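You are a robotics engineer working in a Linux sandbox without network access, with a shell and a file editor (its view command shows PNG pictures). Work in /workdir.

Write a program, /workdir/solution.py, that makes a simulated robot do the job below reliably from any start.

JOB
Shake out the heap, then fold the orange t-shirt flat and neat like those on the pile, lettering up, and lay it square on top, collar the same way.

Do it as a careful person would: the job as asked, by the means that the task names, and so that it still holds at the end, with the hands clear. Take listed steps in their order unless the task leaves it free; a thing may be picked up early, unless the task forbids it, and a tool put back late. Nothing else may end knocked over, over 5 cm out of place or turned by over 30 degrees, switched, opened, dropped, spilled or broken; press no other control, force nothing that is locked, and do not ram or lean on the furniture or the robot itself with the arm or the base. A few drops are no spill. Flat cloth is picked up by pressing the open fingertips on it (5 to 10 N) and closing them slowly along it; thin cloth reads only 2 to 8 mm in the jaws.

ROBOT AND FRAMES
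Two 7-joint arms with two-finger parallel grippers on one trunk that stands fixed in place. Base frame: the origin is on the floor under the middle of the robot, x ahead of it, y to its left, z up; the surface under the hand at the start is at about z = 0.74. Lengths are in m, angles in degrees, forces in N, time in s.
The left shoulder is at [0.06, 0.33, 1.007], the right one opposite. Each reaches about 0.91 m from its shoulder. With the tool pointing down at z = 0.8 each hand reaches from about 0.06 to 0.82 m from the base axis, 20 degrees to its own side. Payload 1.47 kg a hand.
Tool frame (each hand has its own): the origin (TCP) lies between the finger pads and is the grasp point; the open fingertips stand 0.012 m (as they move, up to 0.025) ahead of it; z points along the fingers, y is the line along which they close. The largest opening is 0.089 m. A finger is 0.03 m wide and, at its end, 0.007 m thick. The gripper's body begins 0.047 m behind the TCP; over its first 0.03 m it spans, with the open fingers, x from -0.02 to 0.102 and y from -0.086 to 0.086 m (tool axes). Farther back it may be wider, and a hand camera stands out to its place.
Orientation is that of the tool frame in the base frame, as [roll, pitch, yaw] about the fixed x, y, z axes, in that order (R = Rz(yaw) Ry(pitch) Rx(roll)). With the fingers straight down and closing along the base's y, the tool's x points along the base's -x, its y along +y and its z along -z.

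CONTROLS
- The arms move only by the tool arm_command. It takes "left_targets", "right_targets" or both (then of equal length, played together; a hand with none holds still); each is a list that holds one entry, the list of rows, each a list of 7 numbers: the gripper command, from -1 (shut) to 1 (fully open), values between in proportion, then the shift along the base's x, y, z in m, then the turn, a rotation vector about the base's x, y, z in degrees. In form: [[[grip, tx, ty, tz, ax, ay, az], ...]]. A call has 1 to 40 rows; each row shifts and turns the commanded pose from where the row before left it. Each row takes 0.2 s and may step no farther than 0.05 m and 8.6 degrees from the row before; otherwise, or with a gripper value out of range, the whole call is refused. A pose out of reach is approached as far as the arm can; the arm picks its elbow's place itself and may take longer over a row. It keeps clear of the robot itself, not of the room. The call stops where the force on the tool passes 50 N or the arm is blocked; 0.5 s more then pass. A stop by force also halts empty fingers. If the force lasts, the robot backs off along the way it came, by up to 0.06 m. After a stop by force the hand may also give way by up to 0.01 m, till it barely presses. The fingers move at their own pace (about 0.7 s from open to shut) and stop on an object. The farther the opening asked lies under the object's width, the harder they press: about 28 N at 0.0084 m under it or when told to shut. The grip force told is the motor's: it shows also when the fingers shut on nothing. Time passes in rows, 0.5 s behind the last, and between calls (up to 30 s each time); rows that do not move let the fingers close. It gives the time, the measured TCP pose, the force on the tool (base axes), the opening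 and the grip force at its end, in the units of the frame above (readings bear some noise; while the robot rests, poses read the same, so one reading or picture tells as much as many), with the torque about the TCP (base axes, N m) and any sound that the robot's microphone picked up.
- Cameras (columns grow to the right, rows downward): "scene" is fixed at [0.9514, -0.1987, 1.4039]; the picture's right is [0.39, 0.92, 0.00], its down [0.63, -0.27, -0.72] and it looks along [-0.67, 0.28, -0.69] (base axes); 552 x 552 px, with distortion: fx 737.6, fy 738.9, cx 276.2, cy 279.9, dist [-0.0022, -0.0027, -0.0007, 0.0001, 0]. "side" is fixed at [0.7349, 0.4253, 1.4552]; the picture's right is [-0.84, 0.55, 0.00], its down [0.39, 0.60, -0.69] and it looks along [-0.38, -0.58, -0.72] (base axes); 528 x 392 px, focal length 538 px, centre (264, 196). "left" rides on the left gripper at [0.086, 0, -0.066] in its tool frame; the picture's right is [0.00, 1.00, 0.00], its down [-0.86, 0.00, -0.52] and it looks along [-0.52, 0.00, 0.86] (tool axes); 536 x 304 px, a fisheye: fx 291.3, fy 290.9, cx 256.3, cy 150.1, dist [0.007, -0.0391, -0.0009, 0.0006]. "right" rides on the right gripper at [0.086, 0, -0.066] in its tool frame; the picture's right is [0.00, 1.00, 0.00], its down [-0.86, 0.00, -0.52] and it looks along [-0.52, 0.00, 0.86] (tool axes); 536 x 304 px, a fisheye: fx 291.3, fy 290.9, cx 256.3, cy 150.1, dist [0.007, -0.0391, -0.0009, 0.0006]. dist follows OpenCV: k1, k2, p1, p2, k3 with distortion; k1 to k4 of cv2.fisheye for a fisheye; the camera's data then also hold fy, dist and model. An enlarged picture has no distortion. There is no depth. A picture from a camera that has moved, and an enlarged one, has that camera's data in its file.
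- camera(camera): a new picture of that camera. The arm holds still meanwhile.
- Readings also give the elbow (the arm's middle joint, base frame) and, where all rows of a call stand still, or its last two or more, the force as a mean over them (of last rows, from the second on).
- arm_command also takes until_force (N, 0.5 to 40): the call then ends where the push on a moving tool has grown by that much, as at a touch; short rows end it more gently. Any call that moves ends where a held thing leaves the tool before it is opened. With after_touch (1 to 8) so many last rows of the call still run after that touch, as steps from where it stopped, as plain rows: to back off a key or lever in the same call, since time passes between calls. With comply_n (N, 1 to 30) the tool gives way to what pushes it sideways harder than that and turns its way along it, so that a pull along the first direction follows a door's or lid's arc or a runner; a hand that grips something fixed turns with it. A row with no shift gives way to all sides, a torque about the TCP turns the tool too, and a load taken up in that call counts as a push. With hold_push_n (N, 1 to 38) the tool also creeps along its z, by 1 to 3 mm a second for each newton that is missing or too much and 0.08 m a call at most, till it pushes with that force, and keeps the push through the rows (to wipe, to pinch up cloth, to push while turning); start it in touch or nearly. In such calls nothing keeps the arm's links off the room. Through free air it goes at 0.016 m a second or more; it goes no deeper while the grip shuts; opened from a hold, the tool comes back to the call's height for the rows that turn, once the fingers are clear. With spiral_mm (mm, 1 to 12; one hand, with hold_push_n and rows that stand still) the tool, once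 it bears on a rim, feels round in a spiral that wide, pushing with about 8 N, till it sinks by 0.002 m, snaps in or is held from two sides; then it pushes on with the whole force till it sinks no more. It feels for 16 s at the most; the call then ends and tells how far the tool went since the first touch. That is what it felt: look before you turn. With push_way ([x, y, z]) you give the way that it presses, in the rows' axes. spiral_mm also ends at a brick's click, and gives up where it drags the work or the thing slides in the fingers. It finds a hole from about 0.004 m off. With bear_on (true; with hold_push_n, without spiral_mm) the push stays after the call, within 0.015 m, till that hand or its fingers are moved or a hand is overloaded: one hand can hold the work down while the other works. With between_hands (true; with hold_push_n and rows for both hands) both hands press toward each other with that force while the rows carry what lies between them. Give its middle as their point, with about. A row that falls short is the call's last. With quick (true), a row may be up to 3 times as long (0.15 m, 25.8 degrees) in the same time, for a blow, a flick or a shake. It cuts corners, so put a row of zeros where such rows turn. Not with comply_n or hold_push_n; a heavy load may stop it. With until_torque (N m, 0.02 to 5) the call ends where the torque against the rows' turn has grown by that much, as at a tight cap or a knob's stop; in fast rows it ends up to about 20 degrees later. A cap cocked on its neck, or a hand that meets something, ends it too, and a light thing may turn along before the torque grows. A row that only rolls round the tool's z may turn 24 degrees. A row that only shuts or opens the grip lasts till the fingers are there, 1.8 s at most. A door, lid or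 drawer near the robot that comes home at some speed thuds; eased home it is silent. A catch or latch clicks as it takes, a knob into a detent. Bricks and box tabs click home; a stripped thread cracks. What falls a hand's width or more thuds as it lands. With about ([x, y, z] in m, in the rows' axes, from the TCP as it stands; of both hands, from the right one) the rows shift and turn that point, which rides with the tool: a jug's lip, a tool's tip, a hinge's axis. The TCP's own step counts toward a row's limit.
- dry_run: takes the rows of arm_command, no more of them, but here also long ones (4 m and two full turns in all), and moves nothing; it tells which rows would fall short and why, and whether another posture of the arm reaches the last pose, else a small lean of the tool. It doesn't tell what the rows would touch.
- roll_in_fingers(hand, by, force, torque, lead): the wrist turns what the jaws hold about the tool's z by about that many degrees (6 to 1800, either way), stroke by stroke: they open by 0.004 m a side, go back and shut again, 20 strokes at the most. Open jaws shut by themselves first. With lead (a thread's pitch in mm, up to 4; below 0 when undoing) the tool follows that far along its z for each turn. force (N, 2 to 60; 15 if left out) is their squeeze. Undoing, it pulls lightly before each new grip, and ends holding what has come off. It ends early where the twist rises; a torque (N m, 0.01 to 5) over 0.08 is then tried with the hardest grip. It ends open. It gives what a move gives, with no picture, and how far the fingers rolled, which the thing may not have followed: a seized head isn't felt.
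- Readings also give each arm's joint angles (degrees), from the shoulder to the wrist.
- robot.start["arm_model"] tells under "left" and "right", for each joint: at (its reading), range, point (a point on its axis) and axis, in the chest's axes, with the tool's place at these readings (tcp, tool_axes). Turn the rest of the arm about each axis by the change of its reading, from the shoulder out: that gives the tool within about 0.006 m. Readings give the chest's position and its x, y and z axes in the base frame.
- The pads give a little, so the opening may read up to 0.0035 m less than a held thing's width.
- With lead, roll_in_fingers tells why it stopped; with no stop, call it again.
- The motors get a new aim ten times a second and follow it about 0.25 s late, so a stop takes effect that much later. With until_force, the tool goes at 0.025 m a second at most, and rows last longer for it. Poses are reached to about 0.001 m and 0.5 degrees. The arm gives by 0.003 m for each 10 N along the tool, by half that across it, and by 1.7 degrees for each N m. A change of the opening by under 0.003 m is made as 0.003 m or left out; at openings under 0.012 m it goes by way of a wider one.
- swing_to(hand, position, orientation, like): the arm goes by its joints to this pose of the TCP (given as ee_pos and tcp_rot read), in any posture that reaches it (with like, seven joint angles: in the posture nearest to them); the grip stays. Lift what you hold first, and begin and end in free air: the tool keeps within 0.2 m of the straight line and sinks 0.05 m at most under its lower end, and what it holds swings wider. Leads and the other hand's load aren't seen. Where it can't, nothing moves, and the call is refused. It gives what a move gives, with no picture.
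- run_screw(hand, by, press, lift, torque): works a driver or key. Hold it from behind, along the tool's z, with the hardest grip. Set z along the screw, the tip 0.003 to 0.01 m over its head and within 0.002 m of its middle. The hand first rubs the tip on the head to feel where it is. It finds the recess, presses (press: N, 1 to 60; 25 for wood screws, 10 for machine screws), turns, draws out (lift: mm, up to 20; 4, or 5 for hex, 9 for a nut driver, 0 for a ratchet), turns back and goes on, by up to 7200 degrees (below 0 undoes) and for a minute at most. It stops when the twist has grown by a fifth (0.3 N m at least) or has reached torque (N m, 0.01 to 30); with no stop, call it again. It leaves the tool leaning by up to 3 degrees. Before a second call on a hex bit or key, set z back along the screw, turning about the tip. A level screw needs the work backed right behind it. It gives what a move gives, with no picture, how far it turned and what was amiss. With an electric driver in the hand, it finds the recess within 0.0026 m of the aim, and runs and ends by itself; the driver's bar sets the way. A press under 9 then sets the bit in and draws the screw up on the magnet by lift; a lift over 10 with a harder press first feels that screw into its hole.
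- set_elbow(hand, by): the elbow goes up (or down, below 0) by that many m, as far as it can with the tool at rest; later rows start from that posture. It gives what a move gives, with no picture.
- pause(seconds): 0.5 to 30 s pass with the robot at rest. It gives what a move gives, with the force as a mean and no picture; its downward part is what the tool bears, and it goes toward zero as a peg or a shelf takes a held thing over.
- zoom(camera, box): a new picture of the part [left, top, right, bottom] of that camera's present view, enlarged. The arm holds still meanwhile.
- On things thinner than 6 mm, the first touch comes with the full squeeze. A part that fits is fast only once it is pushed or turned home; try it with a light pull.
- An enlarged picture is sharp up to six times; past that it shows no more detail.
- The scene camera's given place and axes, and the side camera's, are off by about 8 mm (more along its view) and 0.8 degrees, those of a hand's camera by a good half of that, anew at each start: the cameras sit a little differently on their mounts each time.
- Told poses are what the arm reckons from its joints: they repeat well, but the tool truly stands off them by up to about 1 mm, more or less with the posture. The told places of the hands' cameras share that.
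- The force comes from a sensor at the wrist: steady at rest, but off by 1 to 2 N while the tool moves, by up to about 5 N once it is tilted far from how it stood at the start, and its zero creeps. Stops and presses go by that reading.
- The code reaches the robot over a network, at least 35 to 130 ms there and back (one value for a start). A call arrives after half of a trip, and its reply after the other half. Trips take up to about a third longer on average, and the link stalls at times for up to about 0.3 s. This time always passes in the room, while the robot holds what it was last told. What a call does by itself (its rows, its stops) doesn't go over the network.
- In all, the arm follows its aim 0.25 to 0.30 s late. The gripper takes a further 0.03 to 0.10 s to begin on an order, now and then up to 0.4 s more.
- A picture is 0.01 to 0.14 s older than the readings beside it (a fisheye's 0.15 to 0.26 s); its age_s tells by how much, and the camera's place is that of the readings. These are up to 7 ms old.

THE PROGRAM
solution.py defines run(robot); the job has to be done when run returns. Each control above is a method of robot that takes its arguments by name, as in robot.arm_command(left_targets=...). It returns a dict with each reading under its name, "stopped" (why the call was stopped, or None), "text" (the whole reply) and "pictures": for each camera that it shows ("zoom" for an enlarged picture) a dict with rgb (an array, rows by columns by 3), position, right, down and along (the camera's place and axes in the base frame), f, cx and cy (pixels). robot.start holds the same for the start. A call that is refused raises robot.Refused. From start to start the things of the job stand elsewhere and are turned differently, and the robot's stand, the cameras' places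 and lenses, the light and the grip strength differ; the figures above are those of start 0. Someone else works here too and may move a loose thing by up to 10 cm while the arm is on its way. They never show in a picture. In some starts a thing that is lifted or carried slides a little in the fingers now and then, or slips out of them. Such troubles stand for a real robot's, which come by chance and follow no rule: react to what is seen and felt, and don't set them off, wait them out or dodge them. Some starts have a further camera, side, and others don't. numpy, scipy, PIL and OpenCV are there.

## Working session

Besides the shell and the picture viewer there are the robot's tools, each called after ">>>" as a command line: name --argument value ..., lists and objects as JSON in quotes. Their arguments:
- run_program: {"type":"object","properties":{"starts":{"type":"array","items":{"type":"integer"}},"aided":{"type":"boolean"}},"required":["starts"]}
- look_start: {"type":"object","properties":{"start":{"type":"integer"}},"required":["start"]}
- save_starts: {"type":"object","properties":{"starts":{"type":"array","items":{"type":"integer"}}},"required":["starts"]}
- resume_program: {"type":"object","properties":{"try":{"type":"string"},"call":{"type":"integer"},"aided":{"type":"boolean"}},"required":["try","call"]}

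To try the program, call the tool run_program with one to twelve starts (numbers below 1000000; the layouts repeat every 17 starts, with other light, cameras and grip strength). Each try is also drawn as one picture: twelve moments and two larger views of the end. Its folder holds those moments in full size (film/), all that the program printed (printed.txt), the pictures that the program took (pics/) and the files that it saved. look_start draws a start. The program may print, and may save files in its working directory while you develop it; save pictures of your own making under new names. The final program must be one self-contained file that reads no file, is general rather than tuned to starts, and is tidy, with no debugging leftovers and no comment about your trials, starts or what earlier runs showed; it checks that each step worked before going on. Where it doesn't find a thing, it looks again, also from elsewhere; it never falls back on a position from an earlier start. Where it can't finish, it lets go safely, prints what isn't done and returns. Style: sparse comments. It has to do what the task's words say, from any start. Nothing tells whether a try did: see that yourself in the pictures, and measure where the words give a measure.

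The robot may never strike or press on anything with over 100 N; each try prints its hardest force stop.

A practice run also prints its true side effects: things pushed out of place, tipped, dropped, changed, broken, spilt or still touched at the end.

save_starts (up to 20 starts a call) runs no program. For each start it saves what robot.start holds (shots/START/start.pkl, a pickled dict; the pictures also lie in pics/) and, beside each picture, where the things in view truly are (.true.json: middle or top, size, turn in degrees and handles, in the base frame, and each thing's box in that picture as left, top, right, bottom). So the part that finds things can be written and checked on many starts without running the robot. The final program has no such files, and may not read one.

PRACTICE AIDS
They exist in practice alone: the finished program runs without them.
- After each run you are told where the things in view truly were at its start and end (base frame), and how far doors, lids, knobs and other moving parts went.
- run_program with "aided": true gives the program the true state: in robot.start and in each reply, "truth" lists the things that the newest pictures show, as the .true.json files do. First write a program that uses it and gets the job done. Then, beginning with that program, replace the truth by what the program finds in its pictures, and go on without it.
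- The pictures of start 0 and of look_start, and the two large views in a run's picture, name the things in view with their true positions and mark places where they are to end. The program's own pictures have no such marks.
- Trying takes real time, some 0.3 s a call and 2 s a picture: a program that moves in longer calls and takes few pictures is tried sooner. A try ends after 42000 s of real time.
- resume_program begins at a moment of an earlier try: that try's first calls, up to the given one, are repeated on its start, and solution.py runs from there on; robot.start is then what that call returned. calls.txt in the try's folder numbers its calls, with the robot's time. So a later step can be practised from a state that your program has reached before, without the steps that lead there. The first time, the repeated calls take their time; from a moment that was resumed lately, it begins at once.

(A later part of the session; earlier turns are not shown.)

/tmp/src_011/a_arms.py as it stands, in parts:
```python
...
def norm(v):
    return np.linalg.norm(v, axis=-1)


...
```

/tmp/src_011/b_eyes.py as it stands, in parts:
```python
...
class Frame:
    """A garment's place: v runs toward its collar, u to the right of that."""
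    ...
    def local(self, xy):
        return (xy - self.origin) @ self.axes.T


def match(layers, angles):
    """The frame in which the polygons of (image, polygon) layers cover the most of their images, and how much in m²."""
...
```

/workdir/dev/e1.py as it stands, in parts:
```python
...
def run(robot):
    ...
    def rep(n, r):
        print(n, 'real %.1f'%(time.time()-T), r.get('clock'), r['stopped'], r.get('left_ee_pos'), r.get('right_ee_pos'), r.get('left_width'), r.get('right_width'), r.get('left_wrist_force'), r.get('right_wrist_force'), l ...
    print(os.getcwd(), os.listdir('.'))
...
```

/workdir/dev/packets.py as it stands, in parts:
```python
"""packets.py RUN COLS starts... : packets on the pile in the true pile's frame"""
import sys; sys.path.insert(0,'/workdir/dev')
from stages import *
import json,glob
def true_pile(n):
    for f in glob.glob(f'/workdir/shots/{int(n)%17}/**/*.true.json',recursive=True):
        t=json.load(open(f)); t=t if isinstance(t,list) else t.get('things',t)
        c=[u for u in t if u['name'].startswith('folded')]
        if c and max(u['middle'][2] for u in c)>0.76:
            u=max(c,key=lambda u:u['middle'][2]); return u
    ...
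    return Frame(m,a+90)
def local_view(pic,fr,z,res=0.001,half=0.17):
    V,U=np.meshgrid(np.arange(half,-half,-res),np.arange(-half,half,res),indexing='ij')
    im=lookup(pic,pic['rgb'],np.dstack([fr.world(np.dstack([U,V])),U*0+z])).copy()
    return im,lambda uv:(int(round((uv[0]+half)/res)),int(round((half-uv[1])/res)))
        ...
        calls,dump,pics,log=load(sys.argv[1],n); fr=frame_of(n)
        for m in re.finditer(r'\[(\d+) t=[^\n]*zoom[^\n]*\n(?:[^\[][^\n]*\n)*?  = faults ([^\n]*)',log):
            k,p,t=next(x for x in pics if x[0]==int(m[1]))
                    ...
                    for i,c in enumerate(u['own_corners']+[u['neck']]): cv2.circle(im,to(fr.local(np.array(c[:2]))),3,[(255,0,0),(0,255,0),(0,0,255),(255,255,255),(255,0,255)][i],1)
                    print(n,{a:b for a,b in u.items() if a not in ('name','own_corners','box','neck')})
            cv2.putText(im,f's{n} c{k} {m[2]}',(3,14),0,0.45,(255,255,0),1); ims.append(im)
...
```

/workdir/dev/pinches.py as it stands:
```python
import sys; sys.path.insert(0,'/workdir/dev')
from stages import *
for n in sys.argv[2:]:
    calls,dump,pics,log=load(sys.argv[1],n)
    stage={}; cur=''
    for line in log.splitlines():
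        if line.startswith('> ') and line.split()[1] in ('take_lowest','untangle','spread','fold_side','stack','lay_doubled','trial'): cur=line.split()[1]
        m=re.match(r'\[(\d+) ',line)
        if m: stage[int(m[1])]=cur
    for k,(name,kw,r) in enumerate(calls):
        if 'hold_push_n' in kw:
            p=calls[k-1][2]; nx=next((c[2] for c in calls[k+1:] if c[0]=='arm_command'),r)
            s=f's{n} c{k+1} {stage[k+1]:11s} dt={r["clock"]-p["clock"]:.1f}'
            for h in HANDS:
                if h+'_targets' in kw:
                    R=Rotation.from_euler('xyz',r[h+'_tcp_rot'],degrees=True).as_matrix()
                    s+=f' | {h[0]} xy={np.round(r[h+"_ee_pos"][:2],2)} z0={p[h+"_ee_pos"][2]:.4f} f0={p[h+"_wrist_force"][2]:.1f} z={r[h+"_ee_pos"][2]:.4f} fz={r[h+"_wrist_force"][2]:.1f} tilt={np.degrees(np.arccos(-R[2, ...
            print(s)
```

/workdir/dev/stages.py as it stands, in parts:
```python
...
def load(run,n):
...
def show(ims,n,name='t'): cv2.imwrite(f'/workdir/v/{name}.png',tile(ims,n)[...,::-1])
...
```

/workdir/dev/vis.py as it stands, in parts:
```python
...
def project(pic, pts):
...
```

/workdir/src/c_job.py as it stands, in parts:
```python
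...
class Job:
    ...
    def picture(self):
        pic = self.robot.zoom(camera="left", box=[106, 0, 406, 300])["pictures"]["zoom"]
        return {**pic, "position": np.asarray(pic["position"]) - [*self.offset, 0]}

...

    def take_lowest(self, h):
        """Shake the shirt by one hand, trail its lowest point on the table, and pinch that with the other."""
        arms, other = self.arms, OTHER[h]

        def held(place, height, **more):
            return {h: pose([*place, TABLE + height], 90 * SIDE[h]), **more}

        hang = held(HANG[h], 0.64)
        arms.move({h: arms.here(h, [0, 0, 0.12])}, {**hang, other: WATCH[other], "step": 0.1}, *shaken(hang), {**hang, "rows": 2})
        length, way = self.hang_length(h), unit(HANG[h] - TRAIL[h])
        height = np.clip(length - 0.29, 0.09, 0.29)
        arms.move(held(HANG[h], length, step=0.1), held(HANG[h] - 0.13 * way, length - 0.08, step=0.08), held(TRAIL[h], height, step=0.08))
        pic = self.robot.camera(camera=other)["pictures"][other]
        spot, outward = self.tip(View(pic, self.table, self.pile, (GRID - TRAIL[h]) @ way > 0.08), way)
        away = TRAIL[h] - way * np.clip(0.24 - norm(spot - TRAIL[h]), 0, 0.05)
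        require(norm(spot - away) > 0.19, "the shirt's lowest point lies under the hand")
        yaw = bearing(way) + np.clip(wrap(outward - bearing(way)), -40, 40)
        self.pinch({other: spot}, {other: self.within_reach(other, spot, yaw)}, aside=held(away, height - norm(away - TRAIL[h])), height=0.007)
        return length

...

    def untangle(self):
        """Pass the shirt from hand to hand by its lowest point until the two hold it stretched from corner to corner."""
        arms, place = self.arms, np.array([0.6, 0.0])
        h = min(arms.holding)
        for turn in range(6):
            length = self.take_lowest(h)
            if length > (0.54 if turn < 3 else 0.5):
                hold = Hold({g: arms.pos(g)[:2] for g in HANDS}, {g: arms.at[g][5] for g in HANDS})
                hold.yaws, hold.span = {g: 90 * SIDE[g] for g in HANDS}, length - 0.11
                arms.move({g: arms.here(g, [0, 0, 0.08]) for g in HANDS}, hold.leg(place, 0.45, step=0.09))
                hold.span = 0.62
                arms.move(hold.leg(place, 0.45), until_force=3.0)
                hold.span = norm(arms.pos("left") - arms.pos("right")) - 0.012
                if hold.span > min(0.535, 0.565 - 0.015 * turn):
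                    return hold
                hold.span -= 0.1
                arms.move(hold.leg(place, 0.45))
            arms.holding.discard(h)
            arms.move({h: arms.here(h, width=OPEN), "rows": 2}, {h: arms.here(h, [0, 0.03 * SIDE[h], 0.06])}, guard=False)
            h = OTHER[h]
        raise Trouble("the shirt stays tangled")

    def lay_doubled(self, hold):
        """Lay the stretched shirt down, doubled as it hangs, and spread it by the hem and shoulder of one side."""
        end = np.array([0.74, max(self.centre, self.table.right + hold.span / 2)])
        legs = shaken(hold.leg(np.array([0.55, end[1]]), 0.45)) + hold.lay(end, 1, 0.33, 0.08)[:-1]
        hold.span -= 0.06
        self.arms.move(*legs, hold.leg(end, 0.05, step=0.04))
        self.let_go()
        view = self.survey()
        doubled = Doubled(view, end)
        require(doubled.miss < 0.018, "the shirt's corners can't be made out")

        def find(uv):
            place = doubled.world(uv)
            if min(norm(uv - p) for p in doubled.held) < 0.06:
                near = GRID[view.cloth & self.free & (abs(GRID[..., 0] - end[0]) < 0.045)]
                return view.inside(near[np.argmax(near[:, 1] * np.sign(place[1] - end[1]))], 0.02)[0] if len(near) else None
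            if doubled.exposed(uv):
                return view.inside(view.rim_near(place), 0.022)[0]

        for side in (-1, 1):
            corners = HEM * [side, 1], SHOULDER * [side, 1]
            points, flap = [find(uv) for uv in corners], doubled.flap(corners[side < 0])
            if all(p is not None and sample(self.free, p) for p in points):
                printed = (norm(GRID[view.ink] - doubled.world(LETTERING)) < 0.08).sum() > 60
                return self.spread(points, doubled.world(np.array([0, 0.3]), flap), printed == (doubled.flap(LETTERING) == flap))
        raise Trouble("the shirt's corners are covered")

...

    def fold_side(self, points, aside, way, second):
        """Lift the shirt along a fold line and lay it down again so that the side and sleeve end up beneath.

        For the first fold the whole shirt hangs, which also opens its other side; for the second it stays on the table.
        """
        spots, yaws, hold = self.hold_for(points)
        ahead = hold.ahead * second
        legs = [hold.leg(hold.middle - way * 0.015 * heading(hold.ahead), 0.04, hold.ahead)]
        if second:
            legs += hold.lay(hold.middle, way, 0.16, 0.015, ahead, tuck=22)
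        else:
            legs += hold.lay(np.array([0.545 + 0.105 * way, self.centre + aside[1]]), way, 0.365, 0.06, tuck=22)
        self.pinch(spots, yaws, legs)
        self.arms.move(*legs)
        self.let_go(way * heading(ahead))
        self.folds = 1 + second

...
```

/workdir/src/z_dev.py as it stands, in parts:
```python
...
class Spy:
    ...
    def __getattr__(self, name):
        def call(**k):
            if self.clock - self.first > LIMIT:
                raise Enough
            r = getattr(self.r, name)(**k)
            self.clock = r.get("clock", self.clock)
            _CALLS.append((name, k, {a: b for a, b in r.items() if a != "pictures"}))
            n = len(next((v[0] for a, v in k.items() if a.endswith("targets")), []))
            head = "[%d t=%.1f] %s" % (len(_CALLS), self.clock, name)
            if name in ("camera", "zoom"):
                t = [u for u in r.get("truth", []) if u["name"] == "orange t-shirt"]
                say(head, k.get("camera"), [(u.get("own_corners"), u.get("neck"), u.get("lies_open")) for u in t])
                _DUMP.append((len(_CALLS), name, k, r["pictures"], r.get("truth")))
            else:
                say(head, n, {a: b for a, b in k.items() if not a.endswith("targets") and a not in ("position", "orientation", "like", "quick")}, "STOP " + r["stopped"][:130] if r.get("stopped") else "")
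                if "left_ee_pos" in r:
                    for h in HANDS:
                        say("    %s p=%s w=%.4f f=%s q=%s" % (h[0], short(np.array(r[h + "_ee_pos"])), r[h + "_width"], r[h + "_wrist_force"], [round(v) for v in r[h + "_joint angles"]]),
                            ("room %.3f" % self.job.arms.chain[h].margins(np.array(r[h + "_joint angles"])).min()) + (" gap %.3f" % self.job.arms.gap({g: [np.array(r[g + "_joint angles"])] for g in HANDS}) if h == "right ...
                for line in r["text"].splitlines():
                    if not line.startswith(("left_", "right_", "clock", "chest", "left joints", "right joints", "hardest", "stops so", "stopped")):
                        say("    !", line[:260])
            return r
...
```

```bash
cd /workdir && python3 - <<'EOF'
import re
s=open('dev/packets.py').read()
a=s.index('def true_pile'); b=s.index('def local_view')
s=s[:a]+'''PILES={0:(0.516,0.367,-92),1:(0.512,0.411,-84),2:(0.517,0.414,-107),3:(0.522,0.354,-85),4:(0.494,0.378,-68),5:(0.504,0.374,-71),6:(0.451,0.353,-116),7:(0.437,0.335,-89),8:(0.39,0.35,-93),9:(0.419,0.319,-105),10:(0.53,0.368,-96),11:(0.435,0.34,-78),12:(0.456,0.394,-95),14:(0.428,0.335,-94),15:(0.449,0.393,-82),16:(0.464,0.328,-98)}
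def frame_of(n):
    if int(n)%17 not in PILES:
        for f in glob.glob(f'/workdir/shots/{int(n)%17}/**/*.true.json',recursive=True): print(open(f).read())
    x,y,a=PILES[int(n)%17]
    return Frame([x,y],a+90)
'''+s[b:]
s=s.replace("print(n,{a:b for a,b in u.items() if a not in ('name','own_corners','box','neck')})","""C=fr.local(np.array(u['corners'])[:,:2]); cv2.polylines(im,[np.array([to(c) for c in C])],True,(0,255,255),1)
                    print(n,'corners',np.round(C*1000).astype(int).tolist(),'neck',np.round(fr.local(np.array(u['neck'][:2]))*1000),'top',u['top_z'],'centre',np.round(fr.local(np.array(u['centre'][:2]))*1000),u['centre'][2],u['lies_open'])""")
open('dev/packets.py','w').write(s)
EOF
python3 dev/packets.py 011 4 0 1 4 7 8 11 14 15; grep -h folded shots/13/pics/*.true.json | head -3; python3 -c "
import json,glob
for f in glob.glob('/workdir/shots/13/pics/*.true.json'): print([u for u in json.load(open(f)) if 'folded' in str(u)][:2])"
```

```text
0 corners [[-85, -122], [99, -112], [114, 101], [-119, 97]] neck [-26. 107.] top 0.82 centre [ -1. -13.] 0.797 0.28
1 corners [[-92, -134], [95, -128], [111, 85], [-96, 88]] neck [26. 94.] top 0.82 centre [  1. -24.] 0.797 0.28
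4 corners [[-94, -128], [86, -124], [99, 96], [-119, 103]] neck [-12.  92.] top 0.818 centre [ -5. -22.] 0.795 0.28
7 corners [[-112, -119], [84, -126], [112, 95], [-119, 94]] neck [ 12. 108.] top 0.816 centre [ -4. -12.] 0.792 0.3
8 corners [[102, -120], [113, 98], [-114, 100], [-92, -119]] neck [  6. 108.] top 0.823 centre [  2. -12.] 0.793 0.29
11 corners [[-106, -128], [96, -127], [112, 95], [-111, 100]] neck [-10.  94.] top 0.813 centre [ -3. -21.] 0.793 0.28
14 corners [[93, -123], [109, 87], [-104, 100], [-104, -116]] neck [ 9. 99.] top 0.82 centre [  2. -15.] 0.794 0.28
15 corners [[-81, -125], [100, -112], [98, 91], [-85, 118]] neck [-20. 106.] top 0.821 centre [ -4. -18.] 0.797 0.27
{"time_s": 0.0, "things": [{"name": "orange t-shirt", "centre": [0.558, 0.062, 0.777], "corners": [[0.461, 0.061, 0.806], [0.579, -0.062, 0.75], [0.665, 0.064, 0.743], [0.538, 0.161, 0.754]], "top_z": 0.859, "own_corners": [[0.546, 0.13, 0.742], [0.576, 0.085, 0.742], [0.568, -0.048, 0.741], [0.495, 0.076, 0.745]], "lies_open": 0.17, "neck": [0.551, 0.028, 0.798], "box": [145, 116, 266, 211]}, {"name": "folded orange t-shirt", "centre": [0.473, 0.382, 0.771], "size": [0.215, 0.244, 0.021], "yaw": -88.0, "tilt": 0, "foot_top_z": [0.761, 0.781], "box": [332, 46, 457, 181]}, {"name": "folded orange t-shirt", "centre": [0.481, 0.385, 0.75], "size": [0.215, 0.244, 0.021], "yaw": -89.0, "tilt": 0, "foot_top_z": [0.738, 0.762], "box": [330, 45, 420, 168]}]}
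{"time_s": 0.0, "things": [{"name": "orange t-shirt", "centre": [0.558, 0.062, 0.777], "corners": [[0.461, 0.061, 0.806], [0.579, -0.062, 0.75], [0.665, 0.064, 0.743], [0.538, 0.161, 0.754]], "top_z": 0.859, "own_corners": [[0.546, 0.13, 0.742], [0.576, 0.085, 0.742], [0.568, -0.048, 0.741], [0.495, 0.076, 0.745]], "lies_open": 0.17, "neck": [0.551, 0.028, 0.798], "box": [326, 97, 465, 213]}, {"name": "folded orange t-shirt", "centre": [0.473, 0.382, 0.771], "size": [0.215, 0.244, 0.021], "yaw": -88.0, "tilt": 0, "foot_top_z": [0.761, 0.781], "box": [484, 35, 568, 172]}, {"name": "folded orange t-shirt", "centre": [0.481, 0.385, 0.75], "size": [0.215, 0.244, 0.021], "yaw": -89.0, "tilt": 0, "foot_top_z": [0.738, 0.762], "box": [479, 35, 550, 162]}]}
{"time_s": 0.0, "things": [{"name": "orange t-shirt", "centre": [0.558, 0.062, 0.777], "corners": [[0.461, 0.061, 0.806], [0.579, -0.062, 0.75], [0.665, 0.064, 0.743], [0.538, 0.161, 0.754]], "top_z": 0.859, "own_corners": [[0.546, 0.13, 0.742], [0.576, 0.085, 0.742], [0.568, -0.048, 0.741], [0.495, 0.076, 0.745]], "lies_open": 0.17, "neck": [0.551, 0.028, 0.798], "box": [142, 347, 338, 530]}, {"name": "folded orange t-shirt", "centre": [0.473, 0.382, 0.771], "size": [0.215, 0.244, 0.021], "yaw": -88.0, "tilt": 0, "foot_top_z": [0.761, 0.781], "box": [438, 403, 555, 559]}, {"name": "folded orange t-shirt", "centre": [0.481, 0.385, 0.75], "size": [0.215, 0.244, 0.021], "yaw": -89.0, "tilt": 0, "foot_top_z": [0.738, 0.762], "box": [435, 549, 440, 559]}]}
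[]
[]
[]
[]
```

View /workdir/v/t.png

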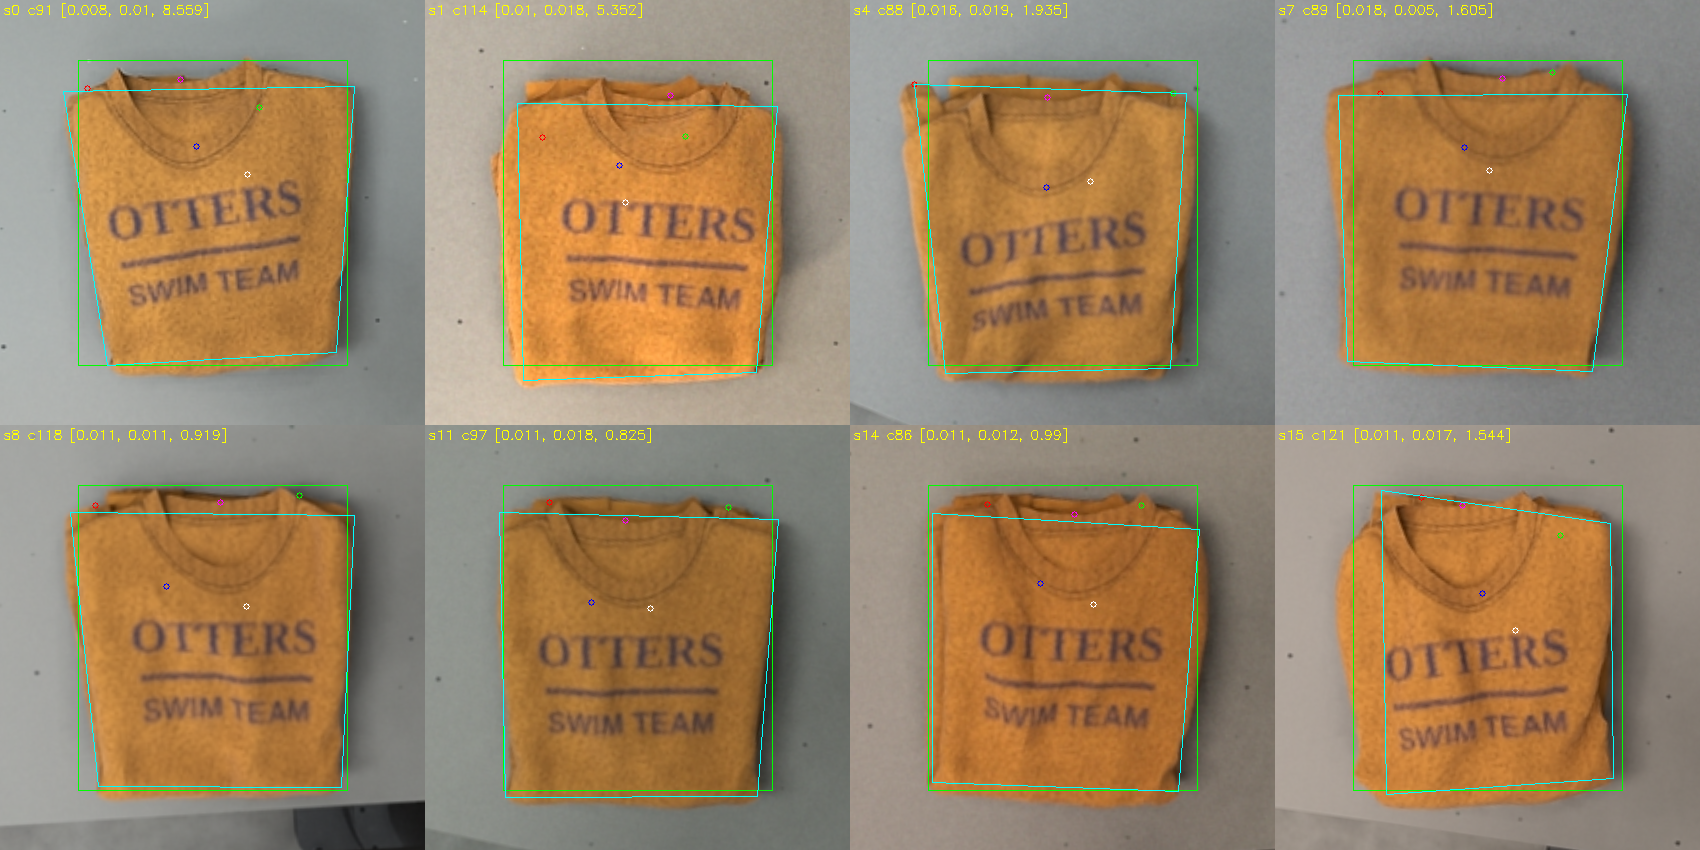

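```bash
cd /workdir && cat > dev/sides.py <<'EOF'
"""sides.py RUN starts: crops of scene/side pictures round the pile, at the start and after stacking"""
import sys; sys.path.insert(0,'/workdir/dev')
from packets import *
import vis
ims=[]
for n in sys.argv[2:]:
    calls,dump,pics,log=load(sys.argv[1],n); fr=frame_of(n)
    m=re.search(r'\[(\d+) [^\n]*\nSTACKED',log)
    ks=[int(m[1])-1,int(m[1])] if m else []
    for k,name,kw,p,t in dump:
        if k in ks and name=='camera':
            c=kw['camera']; p=p[c]; u,v=project(p,[*fr.origin,0.78]); H,W=p['rgb'].shape[:2]
            if not (20<u<W-20 and 20<v<H-20): continue
            for img in (vis.load(f'/workdir/runs/{sys.argv[1]}_start{n}/pics/000_{c}')['rgb'],p['rgb']):
                im=cv2.resize(cv2.getRectSubPix(img,(260,200),(float(u),float(v))),None,fx=1.7,fy=1.7,interpolation=cv2.INTER_CUBIC)
                cv2.putText(im,f's{n} {c}',(3,14),0,0.45,(255,255,0),1); ims.append(im)
show(ims,4)
EOF
sed -i 's/12:(0.456,0.394,-95),/12:(0.456,0.394,-95),13:(0.473,0.382,-88),/' dev/packets.py; python3 dev/sides.py 011 0 1 4 7 8 11 14; python3 dev/pinches.py 011 0 1 4 7 8 11 12 14 15 | grep -E 'stack' | cut -c1-230
```

```text
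s0 c80 stack       dt=8.0 | l xy=[ 0.49 -0.01] z0=0.7643 f0=-0.1 z=0.7721 fz=7.9 tilt=31 w=8.0->7.7 | r xy=[ 0.62 -0.01] z0=0.7618 f0=0.1 z=0.7697 fz=7.6 tilt=0 w=8.0->7.7
s0 c95 stack       dt=3.8 | l xy=[0.46 0.42] z0=0.8240 f0=0.3 z=0.8170 fz=6.6 tilt=1 w=4.0->4.0
s0 c100 stack       dt=4.1 | l xy=[0.46 0.3 ] z0=0.8132 f0=0.5 z=0.8174 fz=4.6 tilt=0 w=10.4->9.9
s0 c109 stack       dt=8.0 | l xy=[0.58 0.3 ] z0=0.8204 f0=0.7 z=0.8137 fz=6.0 tilt=0 w=6.1->3.2
s1 c105 stack       dt=5.2 | l xy=[0.62 0.01] z0=0.7602 f0=0.3 z=0.7682 fz=9.6 tilt=1 w=8.4->7.9 | r xy=[0.49 0.  ] z0=0.7649 f0=-0.2 z=0.7722 fz=12.4 tilt=31 w=7.9->7.7
s4 c77 stack       dt=5.0 | l xy=[ 0.49 -0.02] z0=0.7659 f0=-0.4 z=0.7724 fz=11.4 tilt=31 w=8.1->7.5 | r xy=[ 0.61 -0.02] z0=0.7605 f0=0.8 z=0.7700 fz=9.1 tilt=1 w=9.9->9.1
s4 c95 stack       dt=9.2 | l xy=[0.41 0.41] z0=0.8198 f0=0.0 z=0.8146 fz=10.3 tilt=0 w=8.8->8.1
s4 c100 stack       dt=4.5 | l xy=[0.46 0.3 ] z0=0.8142 f0=0.3 z=0.8182 fz=8.4 tilt=1 w=11.2->10.4
s4 c108 stack       dt=8.3 | l xy=[0.57 0.35] z0=0.8194 f0=0.5 z=0.8119 fz=7.1 tilt=0 w=4.7->3.1
s7 c78 stack       dt=5.4 | l xy=[ 0.62 -0.04] z0=0.7616 f0=-0.2 z=0.7692 fz=10.6 tilt=1 w=7.6->6.7 | r xy=[ 0.49 -0.04] z0=0.7657 f0=0.1 z=0.7715 fz=11.6 tilt=31 w=8.1->7.6
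s8 c108 stack       dt=4.2 | l xy=[ 0.61 -0.05] z0=0.7671 f0=0.5 z=0.7697 fz=10.6 tilt=1 w=7.6->6.7 | r xy=[ 0.5  -0.05] z0=0.7708 f0=1.1 z=0.7723 fz=11.1 tilt=31 w=6.7->6.5
s8 c124 stack       dt=5.2 | l xy=[0.34 0.41] z0=0.8140 f0=0.9 z=0.8151 fz=10.6 tilt=0 w=8.9->8.1
s8 c129 stack       dt=5.0 | l xy=[0.34 0.29] z0=0.8136 f0=0.2 z=0.8137 fz=19.4 tilt=1 w=11.6->10.8
s11 c87 stack       dt=4.5 | l xy=[ 0.6  -0.06] z0=0.7661 f0=1.2 z=0.7697 fz=9.5 tilt=1 w=7.2->6.8 | r xy=[ 0.49 -0.06] z0=0.7703 f0=0.8 z=0.7730 fz=10.7 tilt=31 w=7.2->6.8
s12 c121 stack       dt=4.4 | l xy=[0.48 0.01] z0=0.7663 f0=0.7 z=0.7719 fz=7.7 tilt=30 w=8.5->7.9 | r xy=[0.6  0.01] z0=0.7610 f0=0.3 z=0.7690 fz=8.0 tilt=0 w=8.5->7.6
s14 c77 stack       dt=4.1 | l xy=[ 0.61 -0.05] z0=0.7663 f0=0.4 z=0.7689 fz=9.9 tilt=1 w=7.2->6.8 | r xy=[ 0.49 -0.05] z0=0.7699 f0=0.6 z=0.7725 fz=11.4 tilt=31 w=8.4->7.2
s15 c111 stack       dt=8.6 | l xy=[0.47 0.01] z0=0.7649 f0=0.0 z=0.7725 fz=7.7 tilt=31 w=10.1->8.8 | r xy=[0.6 0. ] z0=0.7617 f0=0.2 z=0.7693 fz=6.7 tilt=1 w=8.8->8.0
```

View /workdir/v/t.png

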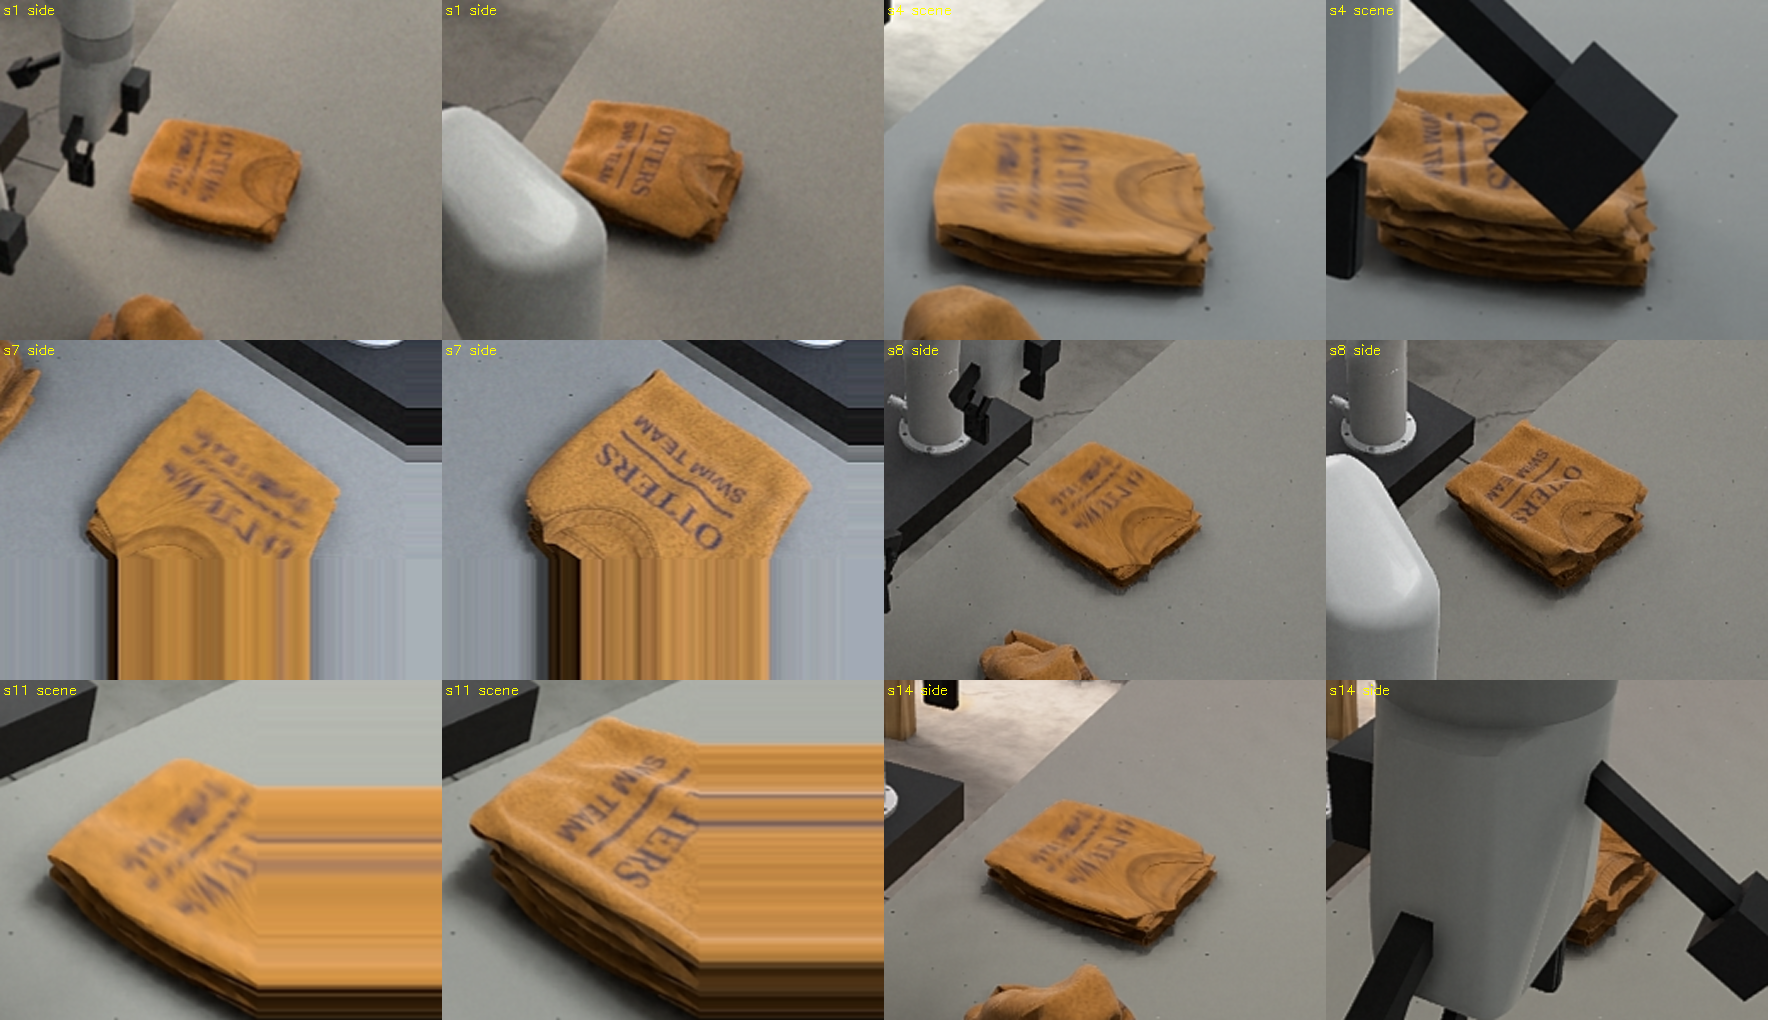

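```bash
cd /workdir && cat > dev/hangs.py <<'EOF'
"""hangs.py RUN STEP starts: crops of scene/side pictures between the hands during a step"""
import sys; sys.path.insert(0,'/workdir/dev')
from packets import *
ims=[]; size=float(os.environ.get('S',0.45)); down=float(os.environ.get('D',0.1))
for n in sys.argv[3:]:
    calls,dump,pics,log=load(sys.argv[1],n)
    stage={}; cur=''
    for line in log.splitlines():
        if line.startswith('> ') and line.split()[1] in ('take_lowest','untangle','spread','fold_side','stack','lay_doubled','recover'): cur=line.split()[1]
        if line.startswith('  = faults'): cur=''
        m=re.match(r'\[(\d+) ',line)
        if m: stage[int(m[1])]=cur
    for k,name,kw,p,t in dump:
        if name=='camera' and stage[k]==sys.argv[2] and kw['camera'] in ('scene','side'):
            r=next(c[2] for c in calls[k-1::-1] if 'left_ee_pos' in c[2])
            mid=(np.array(r['left_ee_pos'])+r['right_ee_pos'])/2; mid[2]=max(mid[2]-down,0.76)
            c=kw['camera']; p=p[c]; u,v=project(p,mid); H,W=p['rgb'].shape[:2]
            if not (0<u<W and 0<v<H): continue
            w=int(size*p['f']/norm(mid-p['position']))
            M=np.array([[1,0,w/2-u],[0,1,w/2-v]])*340/w
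            im=cv2.warpAffine(p['rgb'],M,(340,340),flags=cv2.INTER_CUBIC)
            cv2.putText(im,f's{n} c{k} {c}',(3,14),0,0.45,(255,255,0),1); ims.append(im)
show(ims,5)
EOF
python3 dev/hangs.py 011 stack 0 1 4 7 8 11 12 14 15
```

```text
(no output)
```

View /workdir/v/t.png

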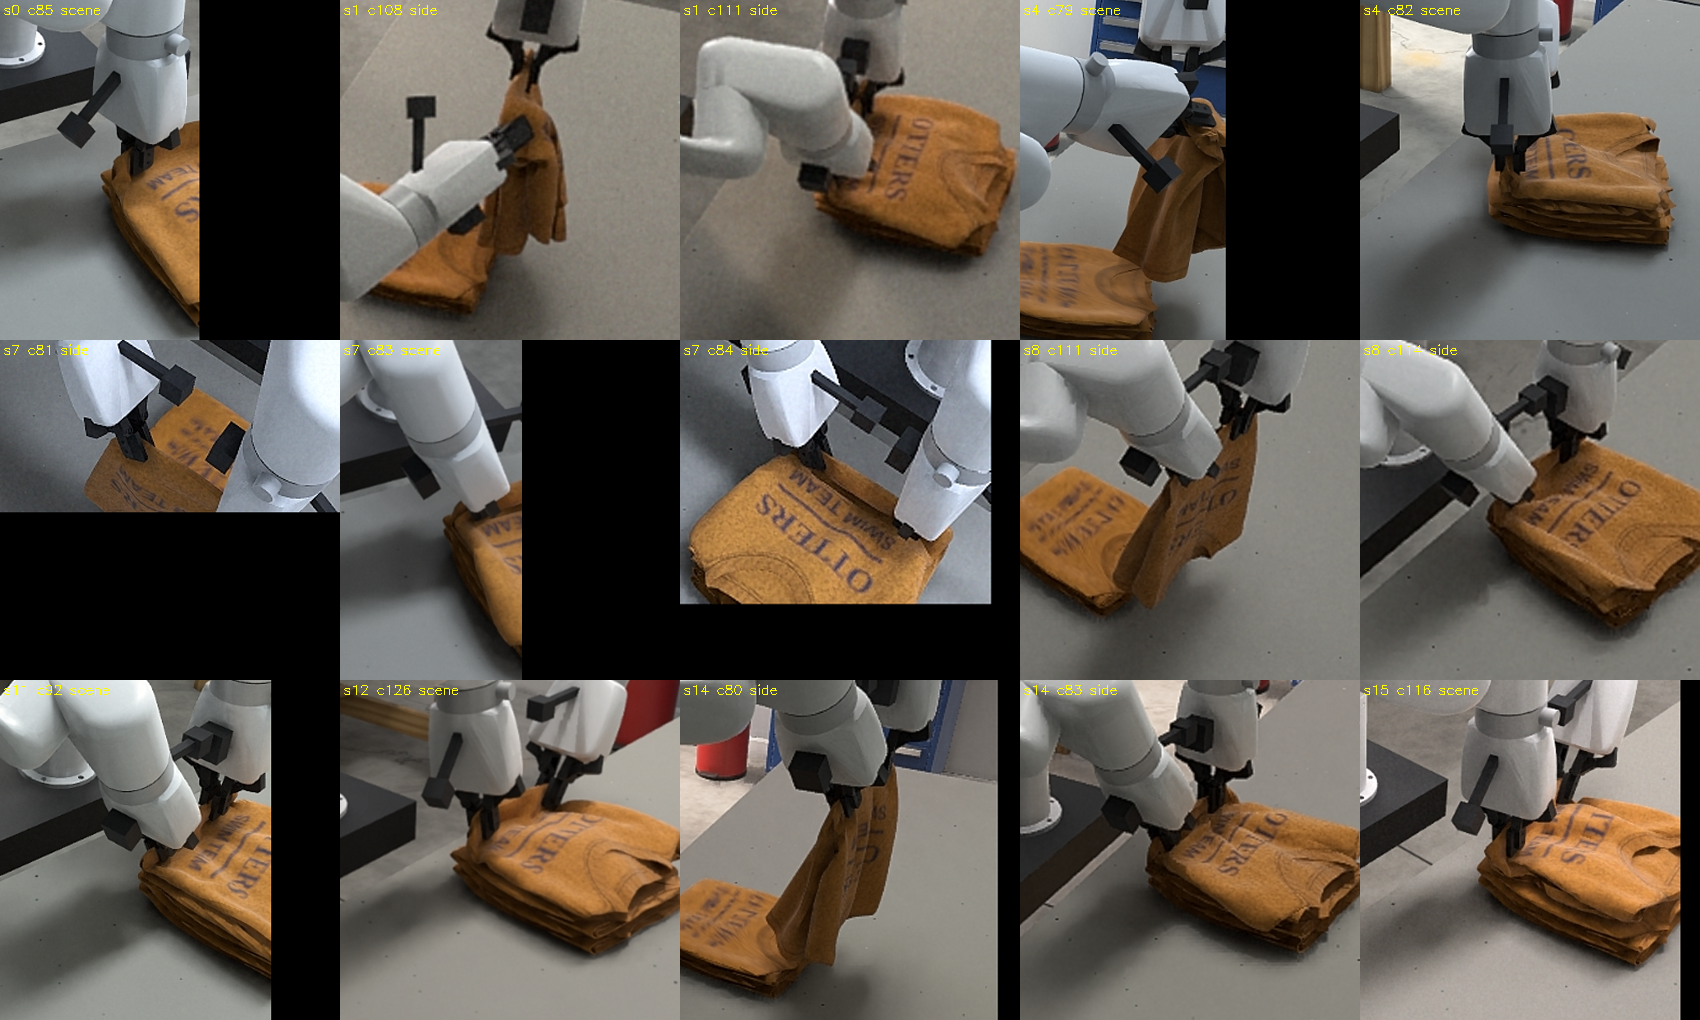

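```bash
cd /workdir && python3 dev/stages.py 011 6 2 5 12 15 16
```

```text
(no output)
```

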